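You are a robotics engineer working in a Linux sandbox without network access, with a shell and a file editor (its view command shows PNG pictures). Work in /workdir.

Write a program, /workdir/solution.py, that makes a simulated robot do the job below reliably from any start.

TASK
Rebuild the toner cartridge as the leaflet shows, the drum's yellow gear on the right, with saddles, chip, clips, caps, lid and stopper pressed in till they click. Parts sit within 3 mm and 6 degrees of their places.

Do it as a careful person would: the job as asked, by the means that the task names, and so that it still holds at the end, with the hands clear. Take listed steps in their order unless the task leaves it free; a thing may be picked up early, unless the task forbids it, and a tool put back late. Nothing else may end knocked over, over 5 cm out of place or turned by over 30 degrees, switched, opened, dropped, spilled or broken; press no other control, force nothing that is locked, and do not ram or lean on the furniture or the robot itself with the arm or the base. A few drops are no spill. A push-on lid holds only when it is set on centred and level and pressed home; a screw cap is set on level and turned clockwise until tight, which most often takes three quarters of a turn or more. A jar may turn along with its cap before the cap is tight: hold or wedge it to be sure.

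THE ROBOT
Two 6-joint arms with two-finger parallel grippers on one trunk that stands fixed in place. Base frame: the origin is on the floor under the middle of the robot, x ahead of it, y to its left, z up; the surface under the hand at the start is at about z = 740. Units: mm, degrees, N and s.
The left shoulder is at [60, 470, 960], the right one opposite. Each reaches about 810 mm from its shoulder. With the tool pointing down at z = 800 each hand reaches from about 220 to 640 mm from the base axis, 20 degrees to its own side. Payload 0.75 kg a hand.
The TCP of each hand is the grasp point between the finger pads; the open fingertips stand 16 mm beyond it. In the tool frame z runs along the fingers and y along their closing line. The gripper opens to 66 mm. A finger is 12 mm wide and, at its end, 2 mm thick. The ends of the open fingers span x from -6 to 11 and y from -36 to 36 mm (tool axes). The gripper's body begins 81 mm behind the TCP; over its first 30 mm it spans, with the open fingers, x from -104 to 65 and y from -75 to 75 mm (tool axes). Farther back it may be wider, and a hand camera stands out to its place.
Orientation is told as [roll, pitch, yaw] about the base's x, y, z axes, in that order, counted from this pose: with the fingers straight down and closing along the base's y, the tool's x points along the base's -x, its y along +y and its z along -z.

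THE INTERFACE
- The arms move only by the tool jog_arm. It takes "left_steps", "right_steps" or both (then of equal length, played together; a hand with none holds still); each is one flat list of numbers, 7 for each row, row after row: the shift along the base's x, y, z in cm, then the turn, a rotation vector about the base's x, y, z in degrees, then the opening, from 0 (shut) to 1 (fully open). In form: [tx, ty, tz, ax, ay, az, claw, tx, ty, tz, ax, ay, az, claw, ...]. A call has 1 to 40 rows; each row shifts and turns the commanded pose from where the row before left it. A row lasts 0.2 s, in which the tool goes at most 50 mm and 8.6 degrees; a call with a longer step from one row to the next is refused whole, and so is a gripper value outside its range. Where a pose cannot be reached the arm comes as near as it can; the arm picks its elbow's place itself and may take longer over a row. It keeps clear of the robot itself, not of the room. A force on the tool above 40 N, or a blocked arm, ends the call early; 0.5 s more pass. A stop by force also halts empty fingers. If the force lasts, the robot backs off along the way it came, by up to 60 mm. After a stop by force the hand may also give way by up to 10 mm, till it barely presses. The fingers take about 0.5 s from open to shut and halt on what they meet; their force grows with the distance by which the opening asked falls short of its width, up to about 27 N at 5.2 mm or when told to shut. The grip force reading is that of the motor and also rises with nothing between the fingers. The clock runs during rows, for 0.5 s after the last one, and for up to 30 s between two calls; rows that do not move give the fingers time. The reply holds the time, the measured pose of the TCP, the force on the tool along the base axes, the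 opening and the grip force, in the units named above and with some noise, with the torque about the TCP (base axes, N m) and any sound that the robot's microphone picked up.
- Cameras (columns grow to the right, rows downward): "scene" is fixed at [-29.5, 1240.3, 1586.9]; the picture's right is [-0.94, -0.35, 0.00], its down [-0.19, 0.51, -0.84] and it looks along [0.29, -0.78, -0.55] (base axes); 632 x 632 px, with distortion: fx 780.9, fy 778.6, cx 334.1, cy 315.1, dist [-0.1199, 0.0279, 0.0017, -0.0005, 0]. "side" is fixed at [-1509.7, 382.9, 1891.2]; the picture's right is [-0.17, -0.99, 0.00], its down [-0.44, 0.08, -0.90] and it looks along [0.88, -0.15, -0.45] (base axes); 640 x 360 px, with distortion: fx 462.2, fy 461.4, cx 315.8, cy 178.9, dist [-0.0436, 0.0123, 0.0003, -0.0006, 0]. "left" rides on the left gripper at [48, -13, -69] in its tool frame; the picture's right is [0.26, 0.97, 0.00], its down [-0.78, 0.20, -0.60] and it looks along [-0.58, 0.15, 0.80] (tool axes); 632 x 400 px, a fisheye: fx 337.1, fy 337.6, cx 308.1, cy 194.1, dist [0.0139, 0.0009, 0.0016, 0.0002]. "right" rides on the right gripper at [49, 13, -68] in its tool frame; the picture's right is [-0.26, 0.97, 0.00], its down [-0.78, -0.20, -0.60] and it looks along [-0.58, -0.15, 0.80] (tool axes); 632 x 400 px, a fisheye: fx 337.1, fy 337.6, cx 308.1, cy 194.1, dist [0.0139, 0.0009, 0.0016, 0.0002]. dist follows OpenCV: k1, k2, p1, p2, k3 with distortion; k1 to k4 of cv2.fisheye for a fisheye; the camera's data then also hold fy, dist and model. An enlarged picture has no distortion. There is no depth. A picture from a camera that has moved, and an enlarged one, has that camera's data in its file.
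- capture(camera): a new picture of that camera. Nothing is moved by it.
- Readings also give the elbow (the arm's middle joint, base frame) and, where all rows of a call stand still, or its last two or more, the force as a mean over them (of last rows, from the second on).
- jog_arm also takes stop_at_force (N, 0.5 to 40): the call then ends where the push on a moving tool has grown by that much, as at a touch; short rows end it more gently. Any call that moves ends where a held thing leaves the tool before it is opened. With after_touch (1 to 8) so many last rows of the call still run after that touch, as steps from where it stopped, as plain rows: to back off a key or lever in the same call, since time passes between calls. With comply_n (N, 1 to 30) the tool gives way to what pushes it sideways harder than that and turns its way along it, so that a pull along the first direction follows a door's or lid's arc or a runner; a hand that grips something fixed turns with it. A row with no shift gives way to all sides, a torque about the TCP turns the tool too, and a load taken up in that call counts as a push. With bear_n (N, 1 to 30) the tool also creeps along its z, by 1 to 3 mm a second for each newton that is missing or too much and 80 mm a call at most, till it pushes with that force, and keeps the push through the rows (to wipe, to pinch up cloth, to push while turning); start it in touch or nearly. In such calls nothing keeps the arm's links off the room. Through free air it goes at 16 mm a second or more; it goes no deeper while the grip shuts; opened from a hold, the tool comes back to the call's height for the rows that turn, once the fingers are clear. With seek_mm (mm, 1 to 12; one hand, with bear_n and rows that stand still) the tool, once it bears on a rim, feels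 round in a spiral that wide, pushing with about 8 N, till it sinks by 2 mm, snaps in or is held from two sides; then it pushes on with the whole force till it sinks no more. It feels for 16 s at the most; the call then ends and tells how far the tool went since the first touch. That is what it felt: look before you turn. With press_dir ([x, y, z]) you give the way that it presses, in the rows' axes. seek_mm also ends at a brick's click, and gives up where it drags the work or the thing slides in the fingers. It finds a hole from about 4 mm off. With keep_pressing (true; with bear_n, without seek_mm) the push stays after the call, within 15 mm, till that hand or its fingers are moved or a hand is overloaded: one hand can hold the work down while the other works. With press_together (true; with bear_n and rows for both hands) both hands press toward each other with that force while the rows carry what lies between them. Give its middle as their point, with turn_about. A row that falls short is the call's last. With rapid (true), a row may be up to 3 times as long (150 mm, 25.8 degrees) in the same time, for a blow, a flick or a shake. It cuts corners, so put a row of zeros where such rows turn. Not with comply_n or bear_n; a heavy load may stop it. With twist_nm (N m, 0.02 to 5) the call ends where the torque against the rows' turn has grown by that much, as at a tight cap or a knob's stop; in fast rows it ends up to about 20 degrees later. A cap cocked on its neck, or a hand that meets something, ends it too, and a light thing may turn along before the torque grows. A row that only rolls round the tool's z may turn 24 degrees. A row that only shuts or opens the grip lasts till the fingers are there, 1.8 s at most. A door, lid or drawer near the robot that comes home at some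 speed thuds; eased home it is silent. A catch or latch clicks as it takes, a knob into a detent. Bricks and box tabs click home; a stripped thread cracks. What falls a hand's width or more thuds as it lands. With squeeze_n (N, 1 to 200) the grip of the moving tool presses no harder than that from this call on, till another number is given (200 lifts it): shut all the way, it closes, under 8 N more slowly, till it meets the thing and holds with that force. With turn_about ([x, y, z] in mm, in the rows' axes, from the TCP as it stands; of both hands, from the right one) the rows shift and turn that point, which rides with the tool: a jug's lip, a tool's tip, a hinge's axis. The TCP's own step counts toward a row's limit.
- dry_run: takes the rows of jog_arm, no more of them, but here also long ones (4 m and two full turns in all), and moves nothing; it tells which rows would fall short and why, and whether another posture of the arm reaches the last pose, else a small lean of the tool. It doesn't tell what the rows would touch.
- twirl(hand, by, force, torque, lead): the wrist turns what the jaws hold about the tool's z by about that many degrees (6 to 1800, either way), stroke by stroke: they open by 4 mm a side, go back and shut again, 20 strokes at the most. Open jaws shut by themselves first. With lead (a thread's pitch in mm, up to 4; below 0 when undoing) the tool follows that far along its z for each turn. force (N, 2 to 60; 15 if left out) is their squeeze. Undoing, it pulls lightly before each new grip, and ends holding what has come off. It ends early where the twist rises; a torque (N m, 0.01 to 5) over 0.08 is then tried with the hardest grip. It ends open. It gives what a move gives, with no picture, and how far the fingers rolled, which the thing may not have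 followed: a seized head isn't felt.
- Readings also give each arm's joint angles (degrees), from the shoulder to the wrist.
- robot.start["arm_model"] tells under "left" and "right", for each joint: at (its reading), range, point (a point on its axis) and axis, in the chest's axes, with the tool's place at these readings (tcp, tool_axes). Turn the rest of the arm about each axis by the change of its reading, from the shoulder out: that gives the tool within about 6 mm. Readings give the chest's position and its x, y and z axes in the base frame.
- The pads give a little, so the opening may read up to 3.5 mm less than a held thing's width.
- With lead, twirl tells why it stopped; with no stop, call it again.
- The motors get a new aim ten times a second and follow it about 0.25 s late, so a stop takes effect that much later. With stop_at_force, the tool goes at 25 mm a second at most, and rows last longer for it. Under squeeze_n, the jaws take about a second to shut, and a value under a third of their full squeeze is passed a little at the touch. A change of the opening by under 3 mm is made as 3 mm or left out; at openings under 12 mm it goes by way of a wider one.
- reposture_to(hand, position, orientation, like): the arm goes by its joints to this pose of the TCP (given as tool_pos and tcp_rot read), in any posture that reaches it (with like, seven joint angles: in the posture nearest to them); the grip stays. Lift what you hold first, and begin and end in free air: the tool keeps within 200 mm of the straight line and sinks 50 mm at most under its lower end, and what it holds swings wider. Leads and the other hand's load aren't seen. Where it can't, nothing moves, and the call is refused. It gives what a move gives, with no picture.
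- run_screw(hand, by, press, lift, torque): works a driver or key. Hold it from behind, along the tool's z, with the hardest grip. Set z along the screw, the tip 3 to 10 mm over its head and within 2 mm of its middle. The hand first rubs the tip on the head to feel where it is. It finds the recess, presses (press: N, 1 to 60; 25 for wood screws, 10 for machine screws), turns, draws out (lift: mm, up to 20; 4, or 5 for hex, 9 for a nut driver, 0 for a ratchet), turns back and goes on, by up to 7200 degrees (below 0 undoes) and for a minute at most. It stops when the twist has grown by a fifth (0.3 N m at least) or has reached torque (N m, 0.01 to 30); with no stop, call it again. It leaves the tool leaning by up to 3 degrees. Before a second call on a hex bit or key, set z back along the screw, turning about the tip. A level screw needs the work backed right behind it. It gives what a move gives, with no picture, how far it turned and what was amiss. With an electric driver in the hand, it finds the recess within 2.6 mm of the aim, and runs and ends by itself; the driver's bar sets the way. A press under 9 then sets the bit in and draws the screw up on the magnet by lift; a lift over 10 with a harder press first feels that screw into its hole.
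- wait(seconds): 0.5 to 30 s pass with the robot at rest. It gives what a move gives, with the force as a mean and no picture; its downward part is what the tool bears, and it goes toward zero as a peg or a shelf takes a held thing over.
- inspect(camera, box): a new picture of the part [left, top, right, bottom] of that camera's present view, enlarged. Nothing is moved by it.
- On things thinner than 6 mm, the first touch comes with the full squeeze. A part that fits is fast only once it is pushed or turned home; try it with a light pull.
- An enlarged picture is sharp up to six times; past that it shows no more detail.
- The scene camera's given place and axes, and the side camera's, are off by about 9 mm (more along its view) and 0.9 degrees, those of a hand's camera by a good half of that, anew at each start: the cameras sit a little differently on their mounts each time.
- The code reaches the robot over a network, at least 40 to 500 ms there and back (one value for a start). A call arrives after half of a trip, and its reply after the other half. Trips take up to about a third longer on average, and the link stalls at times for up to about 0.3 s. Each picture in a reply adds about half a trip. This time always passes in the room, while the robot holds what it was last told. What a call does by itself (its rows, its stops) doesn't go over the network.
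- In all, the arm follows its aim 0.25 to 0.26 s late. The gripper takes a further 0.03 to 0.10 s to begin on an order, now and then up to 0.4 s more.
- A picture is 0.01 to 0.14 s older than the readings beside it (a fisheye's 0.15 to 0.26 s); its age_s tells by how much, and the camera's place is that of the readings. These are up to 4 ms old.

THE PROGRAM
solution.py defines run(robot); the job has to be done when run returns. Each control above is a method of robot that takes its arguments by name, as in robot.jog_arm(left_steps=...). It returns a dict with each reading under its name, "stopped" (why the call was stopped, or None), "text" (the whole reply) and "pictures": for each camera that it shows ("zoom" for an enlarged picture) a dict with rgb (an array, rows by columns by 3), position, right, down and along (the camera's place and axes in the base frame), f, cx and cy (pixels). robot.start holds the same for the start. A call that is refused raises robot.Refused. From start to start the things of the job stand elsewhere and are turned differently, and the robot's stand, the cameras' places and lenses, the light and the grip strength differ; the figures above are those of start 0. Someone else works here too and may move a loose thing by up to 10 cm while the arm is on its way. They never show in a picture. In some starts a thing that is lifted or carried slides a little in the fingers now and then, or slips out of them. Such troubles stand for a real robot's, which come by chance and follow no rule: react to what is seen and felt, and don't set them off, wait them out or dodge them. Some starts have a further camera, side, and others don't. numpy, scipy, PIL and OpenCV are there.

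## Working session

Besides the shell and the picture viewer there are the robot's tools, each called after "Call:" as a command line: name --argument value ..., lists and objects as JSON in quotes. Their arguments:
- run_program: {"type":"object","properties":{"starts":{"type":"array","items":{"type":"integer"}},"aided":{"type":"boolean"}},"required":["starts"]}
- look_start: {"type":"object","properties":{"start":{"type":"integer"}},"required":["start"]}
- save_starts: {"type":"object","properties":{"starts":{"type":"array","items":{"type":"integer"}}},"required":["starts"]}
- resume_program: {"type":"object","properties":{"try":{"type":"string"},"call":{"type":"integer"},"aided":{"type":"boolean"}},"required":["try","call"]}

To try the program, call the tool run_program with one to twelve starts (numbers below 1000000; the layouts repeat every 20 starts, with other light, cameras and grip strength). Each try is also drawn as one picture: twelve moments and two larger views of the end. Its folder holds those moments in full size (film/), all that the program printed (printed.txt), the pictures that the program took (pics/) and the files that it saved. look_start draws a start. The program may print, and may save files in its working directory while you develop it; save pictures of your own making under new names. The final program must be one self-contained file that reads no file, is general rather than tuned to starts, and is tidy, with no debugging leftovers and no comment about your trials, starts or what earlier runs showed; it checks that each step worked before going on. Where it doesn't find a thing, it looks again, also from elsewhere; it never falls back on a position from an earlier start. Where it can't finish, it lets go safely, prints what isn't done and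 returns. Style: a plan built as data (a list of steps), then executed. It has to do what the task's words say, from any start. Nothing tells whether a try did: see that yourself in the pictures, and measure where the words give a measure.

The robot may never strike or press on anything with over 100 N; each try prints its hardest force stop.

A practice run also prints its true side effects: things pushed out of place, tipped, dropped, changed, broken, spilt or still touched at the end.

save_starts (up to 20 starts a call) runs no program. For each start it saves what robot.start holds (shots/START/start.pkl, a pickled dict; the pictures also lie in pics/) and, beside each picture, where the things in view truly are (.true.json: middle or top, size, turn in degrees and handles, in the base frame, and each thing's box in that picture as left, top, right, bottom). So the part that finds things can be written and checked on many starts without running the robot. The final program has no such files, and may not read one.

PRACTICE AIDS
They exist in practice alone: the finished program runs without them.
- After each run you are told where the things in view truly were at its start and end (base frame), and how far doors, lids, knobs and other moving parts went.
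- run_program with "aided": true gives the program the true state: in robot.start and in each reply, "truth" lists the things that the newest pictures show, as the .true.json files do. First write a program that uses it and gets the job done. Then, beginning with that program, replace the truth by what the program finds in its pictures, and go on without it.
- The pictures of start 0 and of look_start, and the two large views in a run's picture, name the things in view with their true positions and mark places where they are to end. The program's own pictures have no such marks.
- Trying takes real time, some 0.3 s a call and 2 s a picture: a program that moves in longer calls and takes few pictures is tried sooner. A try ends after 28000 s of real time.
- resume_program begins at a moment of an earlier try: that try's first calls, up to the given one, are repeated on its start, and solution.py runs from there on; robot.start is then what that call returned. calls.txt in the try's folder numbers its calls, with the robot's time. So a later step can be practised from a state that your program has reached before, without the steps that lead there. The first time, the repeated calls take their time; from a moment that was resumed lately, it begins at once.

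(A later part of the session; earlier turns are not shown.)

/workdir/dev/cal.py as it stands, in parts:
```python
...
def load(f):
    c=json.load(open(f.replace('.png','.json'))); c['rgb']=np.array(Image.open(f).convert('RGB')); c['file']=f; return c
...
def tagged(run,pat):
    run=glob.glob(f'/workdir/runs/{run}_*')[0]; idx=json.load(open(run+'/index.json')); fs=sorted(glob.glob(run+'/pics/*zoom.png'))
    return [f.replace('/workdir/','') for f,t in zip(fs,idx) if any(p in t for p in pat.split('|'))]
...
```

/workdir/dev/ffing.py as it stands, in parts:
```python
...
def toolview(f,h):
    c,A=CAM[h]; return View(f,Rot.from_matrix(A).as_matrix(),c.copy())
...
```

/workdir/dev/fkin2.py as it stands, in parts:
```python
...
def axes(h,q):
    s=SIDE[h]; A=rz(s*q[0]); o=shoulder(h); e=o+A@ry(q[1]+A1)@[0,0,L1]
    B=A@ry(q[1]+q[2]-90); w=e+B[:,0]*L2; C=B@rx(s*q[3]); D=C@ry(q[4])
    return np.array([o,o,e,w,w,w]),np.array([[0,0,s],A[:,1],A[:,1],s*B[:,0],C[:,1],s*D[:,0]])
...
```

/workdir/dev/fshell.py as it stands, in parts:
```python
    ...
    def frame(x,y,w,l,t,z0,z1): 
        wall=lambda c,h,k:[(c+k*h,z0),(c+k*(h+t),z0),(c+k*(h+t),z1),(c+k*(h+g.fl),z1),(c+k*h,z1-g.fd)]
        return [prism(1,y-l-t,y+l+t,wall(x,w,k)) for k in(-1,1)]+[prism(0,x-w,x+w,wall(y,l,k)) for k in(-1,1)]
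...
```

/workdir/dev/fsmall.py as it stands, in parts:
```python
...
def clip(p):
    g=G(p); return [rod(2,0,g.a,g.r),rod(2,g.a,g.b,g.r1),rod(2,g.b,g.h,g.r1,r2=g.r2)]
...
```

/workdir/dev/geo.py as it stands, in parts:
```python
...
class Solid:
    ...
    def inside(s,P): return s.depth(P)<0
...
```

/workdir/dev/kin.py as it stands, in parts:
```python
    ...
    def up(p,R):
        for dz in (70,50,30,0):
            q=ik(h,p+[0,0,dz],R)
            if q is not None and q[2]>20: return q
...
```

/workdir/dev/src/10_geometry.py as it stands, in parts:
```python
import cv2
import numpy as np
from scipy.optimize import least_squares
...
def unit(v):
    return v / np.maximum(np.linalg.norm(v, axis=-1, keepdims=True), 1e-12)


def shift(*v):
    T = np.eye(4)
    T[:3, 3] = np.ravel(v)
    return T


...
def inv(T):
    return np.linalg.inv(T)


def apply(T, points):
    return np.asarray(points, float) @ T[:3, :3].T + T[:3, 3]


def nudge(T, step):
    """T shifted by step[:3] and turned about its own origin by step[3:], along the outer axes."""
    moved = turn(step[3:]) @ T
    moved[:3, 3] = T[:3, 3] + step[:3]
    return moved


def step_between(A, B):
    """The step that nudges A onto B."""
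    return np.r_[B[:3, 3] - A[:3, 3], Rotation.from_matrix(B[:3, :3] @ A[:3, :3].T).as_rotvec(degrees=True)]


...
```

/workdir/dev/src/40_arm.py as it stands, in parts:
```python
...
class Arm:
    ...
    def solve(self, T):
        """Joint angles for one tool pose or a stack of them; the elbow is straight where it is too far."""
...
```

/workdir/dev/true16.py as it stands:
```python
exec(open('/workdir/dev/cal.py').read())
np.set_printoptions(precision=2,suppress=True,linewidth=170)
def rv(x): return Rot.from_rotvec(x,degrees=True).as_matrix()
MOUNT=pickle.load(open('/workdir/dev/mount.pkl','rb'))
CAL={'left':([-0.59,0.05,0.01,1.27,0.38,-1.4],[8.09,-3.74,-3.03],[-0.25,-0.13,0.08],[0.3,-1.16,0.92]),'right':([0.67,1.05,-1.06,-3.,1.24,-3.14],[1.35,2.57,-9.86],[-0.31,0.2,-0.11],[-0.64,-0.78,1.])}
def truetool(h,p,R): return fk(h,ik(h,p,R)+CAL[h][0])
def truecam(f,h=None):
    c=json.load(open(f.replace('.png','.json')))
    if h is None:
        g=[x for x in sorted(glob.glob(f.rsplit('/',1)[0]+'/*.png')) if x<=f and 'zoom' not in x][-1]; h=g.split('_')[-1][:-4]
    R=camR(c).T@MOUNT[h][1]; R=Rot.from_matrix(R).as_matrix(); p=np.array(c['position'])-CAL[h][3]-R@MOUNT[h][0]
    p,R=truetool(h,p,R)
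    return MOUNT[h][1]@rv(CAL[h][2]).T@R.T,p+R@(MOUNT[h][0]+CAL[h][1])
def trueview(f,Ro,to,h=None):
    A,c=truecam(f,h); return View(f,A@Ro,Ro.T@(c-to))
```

```bash
cd /workdir/dev/src; cat > 20_solid.py <<'EOF'
# ---------------------------------------------------------------- solids made of convex pieces

# A piece spans two rings of corners. Of a round one only the outline shows; a shiny one shows no true edges.
Piece = namedtuple('Piece', 'a b paint round shiny', defaults=(None, False, False))


def prism(axis, low, high, outline, paint=None):
    outline = np.array(outline, float)
    return Piece(np.insert(outline, axis, low, 1), np.insert(outline, axis, high, 1), paint)


def rectangle(x0, x1, y0, y1, z):
    return np.array([(x0, y0, z), (x1, y0, z), (x1, y1, z), (x0, y1, z)], float)


def box(x0, x1, y0, y1, z0, z1, paint=None):
    return Piece(rectangle(x0, x1, y0, y1, z0), rectangle(x0, x1, y0, y1, z1), paint)


def rod(axis, low, high, radius, paint=None, at=(0, 0), taper=0.0, shiny=False):
    count = 12 if radius < 5 else 24
    angles = np.arange(count) * 2 * np.pi / count
    ring = np.c_[np.cos(angles), np.sin(angles)]
    return Piece(np.insert(at + ring * radius, axis, low, 1), np.insert(at + ring * (radius - taper), axis, high, 1),
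                 paint, True, shiny)


def mirrored(pieces, axis=0):
    flip = 1 - 2 * np.eye(3)[axis]
    return pieces + [p._replace(a=p.a * flip, b=p.b * flip) for p in pieces]


def spaced(length, pitch):
    count = max(1, round(length / pitch))
    return (np.arange(count) + 0.5) / count


def faces_of(piece):
    """The corner lists of a piece's sides, then of its two ends."""
    a, b = piece.a, piece.b
    return [np.array([a[i - 1], a[i], b[i], b[i - 1]]) for i in range(len(a))] + [a, b]


class Solid:
    """A union of pieces, with sample points on its edges (rim) and on its faces (skin)."""

    def __init__(self, pieces, pitch):
        self.pieces = pieces
        self.corners = np.concatenate([np.r_[p.a, p.b] for p in pieces])
        self.low, self.high = self.corners.min(0), self.corners.max(0)
        self.middle, self.radius = (self.low + self.high) / 2, np.linalg.norm(self.high - self.low) / 2
        planes = [[self.plane(face, p) for face in faces_of(p)] for p in pieces]
        self.first = np.cumsum([0] + [len(group) for group in planes[:-1]])
        self.planes = np.concatenate(planes).astype('f4')
        self.sample_edges(planes, pitch)
        self.sample_faces(planes, 2.5 * pitch)
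        self.probes = np.r_[self.corners, self.rim[::2], self.skin]

    @staticmethod
    def plane(face, piece):
        normal = unit(np.cross(face, np.roll(face, -1, 0)).sum(0))
        normal *= np.sign((face.mean(0) - np.r_[piece.a, piece.b].mean(0)) @ normal)
        return np.r_[normal, normal @ face.mean(0)]

    def sample_edges(self, planes, pitch):
        rows = []
        for p, group in zip(self.pieces, planes):
            n = len(p.a)
            for i in range(n):
                for u, v, other, soft in ((p.a[i - 1], p.a[i], n, False), (p.b[i - 1], p.b[i], n + 1, False),
                                          (p.a[i], p.b[i], (i + 1) % n, p.round)):
                    length = np.linalg.norm(v - u)
                    if length > 0.3 and not p.shiny:
                        same = np.r_[(v - u) / length, group[i][:3], group[other][:3], soft]
                        rows += [np.r_[u + (v - u) * s, same] for s in spaced(length, pitch * np.clip(length / 40, 1, 2))]
        rows = np.array(rows)
        at, along, one, two, soft = *np.split(rows[:, :12], 4, 1), rows[:, 12] > 0
        filled = sum((self.depth(at + 0.08 * (np.cos(t) * one + np.sin(t) * np.cross(along, one))) < 0).astype(int)
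                     for t in (np.arange(24) + 0.5) * np.pi / 12)
        keep = np.where(soft, self.depth(at + 0.1 * unit(one + two)) > 0, (filled != 12) & (filled < 23))
        self.rim, self.along, self.sides, self.soft = at[keep], along[keep], (one[keep], two[keep]), soft[keep]

    def sample_faces(self, planes, pitch):
        rows, paints = [], []
        for p, group in zip(self.pieces, planes):
            for face, plane in zip(faces_of(p), group):
                if len(face) == 4:
                    u, v = face[1] - face[0], face[2] - face[3]
                    points = [(face[0] + u * s) * (1 - t) + (face[3] + v * s) * t
                              for s in spaced(np.linalg.norm(u), pitch)
                              for t in spaced(np.linalg.norm(face[3] - face[0]), pitch)]
                else:
                    centre = face.mean(0)
                    points = [centre + (corner - centre) * s for corner in face[::2]
                              for s in spaced(np.linalg.norm(corner - centre), pitch)]
                rows += [np.r_[point, plane[:3]] for point in points]
                paints += [p.paint] * len(points)
        rows = np.array(rows)
        keep = self.depth(rows[:, :3] + 0.05 * rows[:, 3:]) > 0
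        self.skin, self.normals, self.paints = rows[keep, :3], rows[keep, 3:], np.array(paints)[keep]

    def depth(self, points):
        """Roughly how far outside the points are; negative inside."""
        return np.maximum.reduceat(points.astype('f4') @ self.planes[:, :3].T - self.planes[:, 3], self.first, 1).min(1)

    def hides(self, eye, points, grow=-0.04):
        room = (self.planes[:, 3] + grow - self.planes[:, :3] @ eye).astype('f4')
        rate = (points - eye).astype('f4') @ self.planes[:, :3].T
        ahead = rate > -1e-6
        cross = room / np.where(np.abs(rate) < 1e-6, 1e-6, rate)
        enter = np.maximum.reduceat(np.where(ahead, 0, cross), self.first, 1)
        leave = np.minimum.reduceat(np.where(ahead, cross, 1), self.first, 1)
        return (enter < np.minimum(leave, 1)).any(1)

    def outline(self, eye, most):
        """Points of the edges that show from the eye, and the edges' directions there."""
        one, two = (((eye - self.rim) * side).sum(1) > 0 for side in self.sides)
        shown = thinned(np.flatnonzero(np.where(self.soft, one != two, one | two)), 2 * most)
        shown = shown[~self.hides(eye, self.rim[shown])]
        return self.rim[shown], self.along[shown]


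def thinned(items, most):
    return items[np.linspace(0, len(items) - 1, min(len(items), most)).astype(int)]


# A solid at a pose, and how many millimetres others must keep away from it.
Body = namedtuple('Body', 'solid pose margin', defaults=(0.0,))


def touches(movers, obstacles, margin=0.0):
    for mover in movers:
        centre = apply(mover.pose, mover.solid.middle)
        for solid, pose, own_margin in obstacles:
            near, back = margin + mover.margin + own_margin, inv(pose)
            spot = apply(back, centre)
            if np.linalg.norm(spot - np.clip(spot, solid.low, solid.high)) < mover.solid.radius + near:
                points = apply(back @ mover.pose, mover.solid.probes)
                points = points[((points > solid.low - near) & (points < solid.high + near)).all(1)]
                if len(points) and solid.depth(points).min() < near:
                    return True
    return False
EOF
cat > 30_parts.py <<'EOF'
# ---------------------------------------------------------------- the things of the job
# Each is drawn as it sits in the cartridge: x to the right, y from the front to the back, z up.

def shell_pieces():
    def tower(x0, x1, y0, y1, front, back, knee, top):
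        return prism(0, x0, x1, [(y0, 4), (y1, 4), (y1, knee), (y1 - back, top), (y0 + front, top), (y0, knee)])

    def pocket(x, y, half_x, half_y, wall, top):
        def section(middle, half, k):
            return [(middle + k * (half + out), z) for out, z in ((0, 4), (wall, 4), (wall, top), (1, top), (0, top - 1.6))]
        return ([prism(1, y - half_y - wall, y + half_y + wall, section(x, half_x, k)) for k in (-1, 1)]
                + [prism(0, x - half_x, x + half_x, section(y, half_y, k)) for k in (-1, 1)])

    end = [box(122, 132, -58.1, -37, 4, 21.8), tower(122, 132, -37, -21.3, 0, 2, 37, 40),
           box(122, 132, -21.3, -12.5, 4, 28), tower(122, 132, -12.5, 0.75, 2, 2, 37, 40),
           box(122, 132, 0.75, 7.55, 4, 24), tower(122, 132, 7.55, 16.7, 2, 0, 37, 40),
           box(122, 132, 16.7, 20.1, 4, 30), box(129, 132, 20.1, 58.3, 4, 32),
           tower(117.4, 129, 22.1, 35.85, 0, 2.5, 20, 24), box(117.4, 129, 35.85, 42.6, 4, 13),
           tower(117.4, 129, 42.6, 55.25, 2.5, 0, 20, 24), box(105.85, 118.2, -54.7, -42.3, 4, 29.8),
           rod(2, 29.8, 41, 2.1, at=(112, -48.5), shiny=True), *pocket(108, -27.95, 6.25, 7.25, 2.6, 9)]
    end += [rod(2, 40, 47, 2.3, at=(127.5, y), taper=0.9) for y in (-28.9, 12.2)]
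    end += [box(x - 0.5, x + 0.5, -58.1, 20.1, 4, 5) for x in (16.1, 48.3, 80.5)]
    rest = [box(-132, 132, -60.8, 58.3, 0.4, 4), box(-132, 132, -60.8, -58.1, 4, 21.8), box(-129, 129, 20.1, 22.1, 4, 32),
            box(-129, 129, 55.25, 58.3, 4, 32), box(-85.9, -53.8, -77.1, -60.8, 0.4, 4),
            *pocket(-69.85, -69.05, 10.3, 4.3, 3, 12)]
    return [p._replace(paint='black') for p in mirrored(end) + rest]


def saddle_pieces(paint):
    prong = prism(0, -6, 6, [(3.4, 9.5), (7, 9.5), (7, 15), (4.85, 15), (3.4, 12.9)], paint)
    return [box(-6, 6, -7, 7, 0, 9.5, paint), *mirrored([prong], 1)]


SHAPES = {
    'shell': shell_pieces(),
    'white saddle': saddle_pieces('white'),
    'blue saddle': saddle_pieces('blue'),
    'chip': [box(-10, 10, -3.9, 3.9, 0, 22, 'green'), *mirrored([box(1.5, 7.6, -4.05, -3.9, 11, 19.1, 'amber')])],
    'charge roller': [rod(0, -100.7, 100.7, 6, 'black'), rod(0, -114, 114, 3, shiny=True)],
    'developer roller': [rod(0, -113, 113, 7, 'brown'), *mirrored([rod(0, 113, 121.2, 6.7, 'white')]),
                         rod(0, -131, 131, 3, shiny=True)],
    'drum': [rod(0, -113, 113, 12, 'teal'), rod(0, 113, 121.2, 11.6, 'yellow'), rod(0, -121.2, -113, 12, 'black'),
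             rod(0, -131, 131, 4, shiny=True)],
    'auger': [rod(0, -112.5, 112.5, 4.6, 'white'), *mirrored([rod(0, 112.5, 115.5, 6.3, 'white')]),
              rod(0, -127, 127, 2.9, 'white')],
    'lid': [box(-128.6, 128.6, -16.2, 16.2, 0, 5, 'black'), box(-132, 132, -19, 19, 5, 9, 'black'),
            box(-32, 32, -7, 7, 9, 21, 'blue'), box(-102, -58, -8, 8, 9, 9.1, 'white'),
            rod(2, 9, 9.1, 12.5, at=(85, 0)), rod(2, 9.1, 9.2, 7.3, at=(85, 0))],
    'wiper': [box(-120, 120, -9, 9, 0, 2, 'grey'), box(-94.7, 94.7, -9, -7.4, 2, 12), box(-104, 104, 9, 17.8, 0, 1.9, 'amber'),
              *mirrored([rod(2, 2, 2.1, 3.2, at=(112, 0))])],
    'stopper': [rod(2, 0, 6, 7, 'red'), rod(2, 6, 8.5, 11, 'red'), rod(2, 8.5, 20, 8, 'red'), rod(2, 20, 21, 8, 'red', taper=1)],
    'cap': [box(-6, 6, -26, 26, 0, 7.8, 'grey'), box(-5.9, 5.9, -25.9, 25.9, 7.8, 11.8, 'grey'),
            rod(2, 11.8, 18.5, 2.4, 'grey'), rod(2, 18.5, 20, 2.4, 'grey', taper=0.9),
            *mirrored([rod(2, -0.1, 0, 2.9, at=(0, 20.6))], 1)],
    'clip': [rod(2, 0, 9, 6.55, 'yellow'), rod(2, 9, 12, 6.45, 'yellow'), rod(2, 12, 13, 6.45, 'yellow', taper=1)],
    'cover': [box(-134, 134, -24, 24, 7, 9.5, 'orange'), *mirrored([box(-116, 116, 22, 24, 0, 7, 'orange')], 1),
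              *mirrored([rod(2, 9.5, 9.6, 3.2, at=(127.5, 0))])],
}
EOF
python3 - <<'EOF'
s=open('10_geometry.py').read()
s=s.replace("import cv2\n","from collections import namedtuple\nfrom itertools import product\n\nimport cv2\n")
open('10_geometry.py','w').write(s)
EOF
cd /workdir; cat > dev/lib.py <<'EOF'
import glob as _g, os as _o
for _f in sorted(_g.glob('/workdir/dev/src/*.py')): exec(compile(open(_f).read(),_f,'exec'))
import json,pickle,glob,time,sys
from PIL import Image, ImageDraw
np.set_printoptions(precision=2,suppress=True,linewidth=170)
EOF
export OMP_NUM_THREADS=1 OPENBLAS_NUM_THREADS=1; python3 - <<'EOF'
exec(open('dev/lib.py').read())
for k,p in SHAPES.items():
    t=time.time(); S=Solid(p,0.6 if np.ptp(np.concatenate([q.a for q in p]+[q.b for q in p]),axis=0).max()<100 else 1.5); print(k,len(S.rim),len(S.skin),len(S.probes),len(S.planes),round(time.time()-t,2))
EOF
```

```text
shell 4672 9116 12036 398 0.47
white saddle 424 480 720 20 0.01
blue saddle 424 480 720 20 0.01
chip 524 698 984 18 0.01
charge roller 1656 1428 2328 40 0.03
developer roller 2184 1644 2904 92 0.05
drum 2232 1668 2952 92 0.05
auger 1260 900 1674 80 0.04
lid 1380 2005 2823 76 0.05
wiper 742 1396 1839 46 0.03
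stopper 1512 588 1536 104 0.03
cap 1172 1330 2028 68 0.03
clip 936 312 924 78 0.02
cover 876 2552 3062 46 0.04
```

```bash
cd /workdir/dev/src; cat > 50_vision.py <<'EOF'
# ---------------------------------------------------------------- seeing

# Brightness, red over green and green over blue, as logarithms and against the bare table.
PAINTS = {
    'table': (0, 0, 0), 'shade': (-0.35, 0, 0.04), 'wood': (-0.15, 0.14, 0.22), 'black': (-1.1, -0.1, -0.16),
    'white': (0.3, -0.05, -0.08), 'grey': (-0.05, -0.12, -0.24), 'blue': (-0.35, -0.42, -0.62),
    'green': (-0.65, -0.85, 0.25), 'teal': (-0.2, -0.85, 0.0), 'yellow': (-0.05, 0.05, 0.7), 'amber': (-0.1, 0.18, 0.65),
    'orange': (-0.15, 0.45, 0.65), 'red': (-0.65, 0.85, -0.05), 'brown': (-0.5, 0.2, -0.05),
}


def pixels(lens, local):
    """Where points given in a camera's frame show in its picture."""
    scale = 1 / np.maximum(local[:, 2], 1e-3)
    if lens.get('model') == 'fisheye':
        radius = np.hypot(local[:, 0], local[:, 1]) + 1e-9
        angle = np.arctan2(radius, local[:, 2])
        scale = angle * np.polyval(np.r_[lens['dist'][::-1], 1], angle ** 2) / radius
    return local[:, :2] * scale[:, None] * [lens['f'], lens.get('fy', lens['f'])] + [lens['cx'], lens['cy']]


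class Shot:
    """A picture, the pose of the camera that took it, and the bodies that stood in its view."""

    def __init__(self, picture, camera, screens):
        self.lens, self.camera, self.screens = picture, camera, screens
        self.image = cv2.GaussianBlur(np.sqrt(picture['rgb'].astype('f4') / 255 + 0.01), (0, 0), 0.8)
        self.size = np.array(self.image.shape[1::-1])

    @property
    def eye(self):
        return self.camera[:3, 3]

    def project(self, points):
        return pixels(self.lens, apply(inv(self.camera), np.atleast_2d(points)))

    def scale(self, point):
        """Pixels to a millimetre at that point."""
        return np.linalg.norm(np.diff(self.project([point, point + self.camera[:3, 0]]), axis=0))

    def sees(self, points):
        uv = self.project(points)
        seen = ((uv > 3) & (uv < self.size - 4)).all(1)
        for solid, pose, margin in self.screens:
            back = inv(pose)
            if seen.any() and in_line(self.eye, points[seen], apply(pose, solid.middle), solid.radius + margin):
                seen[seen] = ~solid.hides(apply(back, self.eye), apply(back, points[seen]), margin)
        return seen

    def edges(self, solid, pose, most):
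        """The solid's edge points and directions that this picture should show, in the solid's frame."""
        points, along = solid.outline(apply(inv(pose), self.eye), most)
        seen = self.sees(apply(pose, points))
        return points[seen], along[seen]

    def place(self, points, along, pose):
        """Pixels and normals in the picture of such edge points."""
        uv = self.project(apply(pose, points))
        return uv, unit(self.project(apply(pose, points + 0.05 * along)) - uv) @ [[0, 1], [-1, 0]]

    def offsets(self, uv, normals, reach):
        """How far along each normal the nearest clear edge lies, and how clear it is."""
        steps = np.arange(-reach - 1, reach + 2)
        profile = 0
        for aside in (-2, 0, 2):
            xy = ((uv + aside * normals @ [[0, 1], [-1, 0]])[:, None] + steps[:, None] * normals[:, None]).astype('f4')
            profile = profile + cv2.remap(self.image, xy, None, cv2.INTER_LINEAR, borderMode=cv2.BORDER_REPLICATE) / 3
        slope = np.linalg.norm(profile[:, 2:] - profile[:, :-2], axis=2)
        before, here, after = slope[:, :-2], slope[:, 1:-1], slope[:, 2:]
        score = (here >= before) * (here > after) * (here > 0.012) * np.sqrt(here) * np.exp(-1.4 * (steps[2:-2] / reach) ** 2)
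        best = np.arange(len(uv)), score.argmax(1)
        a, b, c = before[best], here[best], after[best]
        fine = np.clip(0.5 * (a - c) / np.minimum(a - 2 * b + c, -1e-9), -0.5, 0.5)
        return steps[2:-2][best[1]] + fine, (score[best] > 0) * b / (b + 0.036)

    def edge_maps(self, step):
        """Blurred maps, shrunk by step, of the edges that face each of eight directions."""
        small = cv2.GaussianBlur(cv2.resize(self.image, None, fx=1 / step, fy=1 / step, interpolation=cv2.INTER_AREA), (0, 0), 0.6)
        gx, gy = cv2.Sobel(small, -1, 1, 0) / 4, cv2.Sobel(small, -1, 0, 1) / 4
        maps = []
        for angle in np.arange(8) * np.pi / 8:
            c, s = np.float32(np.cos(angle)), np.float32(np.sin(angle))
            g = np.maximum(np.linalg.norm(c * gx + s * gy, axis=2) - 1.5 * np.linalg.norm(c * gy - s * gx, axis=2), 0)
            maps.append(cv2.GaussianBlur(cv2.dilate(g / (g + 0.06), np.ones((3, 3))), (0, 0), 1.0))
        return np.array(maps)

    @cached_property
    def paints(self):
        """For each paint, how likely it is at each pixel."""
        r, g, b = np.moveaxis(np.log(self.image) * 2, 2, 0)
        tone = np.dstack([(r + g + b) / 3, r - g, g - b])
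        sample = tone[::4, ::4].reshape(-1, 3)
        beige = sample[(np.abs(sample[:, 1] - 0.12) < 0.16) & (np.abs(sample[:, 2] - 0.24) < 0.22) & (sample[:, 0] > -1.2)]
        tone -= np.median(beige, 0) if len(beige) > 200 else (-0.5, 0.12, 0.24)
        tone[..., 0] = np.maximum(tone[..., 0], PAINTS['black'][0])
        odds = {name: (1 + (((tone - value) / (0.3, 0.09, 0.11)) ** 2).sum(2, dtype='f4')) ** -4 for name, value in PAINTS.items()}
        total = sum(odds.values())
        return {name: value / total for name, value in odds.items()}

    def colour_match(self, solid, pose):
        """How well the picture has the solid's paints where they should be."""
        eye = apply(inv(pose), self.eye)
        shown = np.flatnonzero((unit(eye - solid.skin) * solid.normals).sum(1) > 0.4)
        shares = []
        for paint in set(solid.paints[shown]) - {None}:
            points = solid.skin[thinned(shown[solid.paints[shown] == paint], 150)]
            points = apply(pose, points[~solid.hides(eye, points)])
            u, v = self.project(points[self.sees(points)]).round().astype(int).T
            shares += [self.paints[paint][v, u].mean()] if len(u) > 3 else []
        return np.mean(shares) if shares else 0.0


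def in_line(eye, points, centre, radius):
    rays = points - eye
    share = np.clip(rays @ (centre - eye) / (rays * rays).sum(1), 0, 1)
    return np.linalg.norm(eye + rays * share[:, None] - centre, axis=1).min() < radius


def moved_about(pose, pivot, step):
    return nudge(shift(pivot), step) @ shift(-pivot) @ pose


def fit(solid, pose, shots, slack, reach, expected=None, axes=np.eye(3)):
    """Draw the solid's edges onto those in the shots, from up to reach mm off. It may differ from the expected
    pose by about slack (mm and degrees along the axes). Returns the pose and the share of its edges found."""
    expected = pose if expected is None else expected
    weigh = np.kron(np.eye(2), axes.T) / np.asarray(slack, float)[:, None]
    found, count = 0.0, 0
    for stage, share in enumerate((1, 0.8, 0.6, 0.4, 0.25, 0.15, 0.1, 0.1)):
        if stage in (0, 4):
            edges = [shot.edges(solid, pose, 900) for shot in shots]
        pivot = apply(pose, solid.middle)
        terms = []
        for shot, (points, along) in zip(shots, edges):
            if len(points) >= 20:
                world = apply(pose, points)
                uv, normals = shot.place(points, along, pose)
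                scale = shot.scale(world.mean(0))
                noise = 0.5 + 0.1 * scale
                span = int(np.clip(reach * share * scale, 2 * noise + 2, 30))
                off, clear = shot.offsets(uv, normals, span)
                pull = np.stack([((shot.project(world + 0.01 * e) - uv) * normals).sum(1) * 100 for e in np.eye(3)], 1)
                terms.append(np.c_[pull, np.radians(np.cross(world - pivot, pull)), off, clear,
                                   np.tile([span / 4, noise, 8 / np.sqrt(len(off))], (len(off), 1))])
        if not terms:
            return pose, 0.0
        terms = np.concatenate(terms)
        J, (off, clear, width, noise, weight) = terms[:, :6], terms[:, 6:].T
        back = weigh @ step_between(pose @ shift(solid.middle), expected @ shift(solid.middle))
        step = np.zeros(6)
        for _ in range(5):
            w = clear * weight / noise ** 2 / (1 + ((off - J @ step) / width) ** 2) / 4
            step = np.linalg.solve((J.T * w) @ J + weigh.T @ weigh, (J.T * w) @ off + weigh.T @ back)
        pose = moved_about(pose, pivot, step)
        found = np.average((np.abs(off - J @ step) < noise + 0.2) * np.minimum(2 * clear, 1), weights=weight)
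    return pose, found


def slide(solid, guesses, shot, reach, normal=Z):
    """Shift each guessed pose by up to reach mm in a plane to where its edges match best; the best come first."""
    centre = apply(guesses[0], solid.middle)
    scale = shot.scale(centre)
    step = max(2, round(scale * min(solid.radius / 12, 2.0)))
    span = int(np.ceil(reach * scale / step))
    maps = shot.edge_maps(step)
    windows = np.lib.stride_tricks.sliding_window_view(
        np.pad(maps, ((0, 0), (span, span), (span, span)), constant_values=0.15), (2 * span + 1,) * 2, (1, 2))
    results = []
    for pose in guesses:
        points, along = shot.edges(solid, pose, 150 + int(solid.radius))
        if len(points) >= 20:
            uv, normals = shot.place(points, along, pose)
            facing = np.round(np.arctan2(normals[:, 1], normals[:, 0]) / (np.pi / 8)).astype(int) % 8
            u, v = np.minimum(uv // step, np.array(maps.shape[:0:-1]) - 1).astype(int).T
            match = windows[facing, v, u].mean(0)
            wanted = (np.array(np.unravel_index(match.argmax(), match.shape))[::-1] - span) * step
            centre = apply(pose, points.mean(0))
            pull = (shot.project(centre + np.eye(3)) - shot.project(centre)).T
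            results.append((match.max(), shift(np.linalg.solve(np.r_[pull, [normal]], np.r_[wanted, 0])) @ pose))
    return [pose for _, pose in sorted(results, key=lambda result: -result[0])]
EOF
python3 - <<'EOF'
s=open('10_geometry.py').read()
s=s.replace("from itertools","from functools import cached_property\nfrom itertools")
open('10_geometry.py','w').write(s)
EOF
cd /workdir; cat > dev/wire.py <<'EOF'
exec(open('/workdir/dev/true16.py').read())
exec(open('/workdir/dev/ffing.py').read().split("if __name__")[0].split("\n",1)[1])
par=pickle.load(open('dev/fing.pkl','rb')); idx=json.load(open(glob.glob('runs/010*/index.json')[0]))
W=np.array([(par['xc'],par['yc'],-20),(par['xd'],par['yd'],par['zd']),(par['xa'],par['ya'],par['za']),(par['xb'],par['yb'],par['zb']),(par['xk'],par['yk'],-20)])
for h in('left','right'):
    f=tagged('010','own'+h)[0]; v=toolview(f,h); v.extra={'gap':65.9}; v.p=v.p+{'left':[4.4,-2.7,-3],'right':[-2.2,2.9,-7.6]}[h]
    fit([v],fingers,par,[],radii=(20,14,10,8,6,4,3),posesig=(.3,5),pitch=.3)
    A=MOUNT[h][1]@rv(CAL[h][2]).T; c=MOUNT[h][0]+CAL[h][1]
    for s in (1,-1): print(h,(((W+[0,33,0])*[1,s,1]-v.p)@v.R.T@A+c).round(1).tolist())
EOF
python3 dev/wire.py
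```

```text
median res 0.09 inl 1.0
left [[16.1, 48.7, -20.3], [8.3, 34.3, 16.2], [8.2, 32.9, 15.9], [-1.3, 32.7, 15.2], [-13.1, 35.7, -19.8]]
left [[16.1, -49.6, -19.8], [8.3, -34.8, 16.5], [8.2, -33.4, 16.3], [-1.3, -33.2, 15.5], [-13.2, -36.5, -19.4]]
median res 0.04 inl 1.0
right [[16.2, 49.3, -21.3], [8.5, 34.6, 15.1], [8.5, 33.2, 14.8], [-1.0, 32.9, 14.1], [-13.1, 36.2, -20.8]]
right [[16.3, -49.0, -21.7], [8.6, -34.6, 14.8], [8.6, -33.2, 14.5], [-0.9, -32.9, 13.9], [-12.9, -36.0, -21.1]]
```

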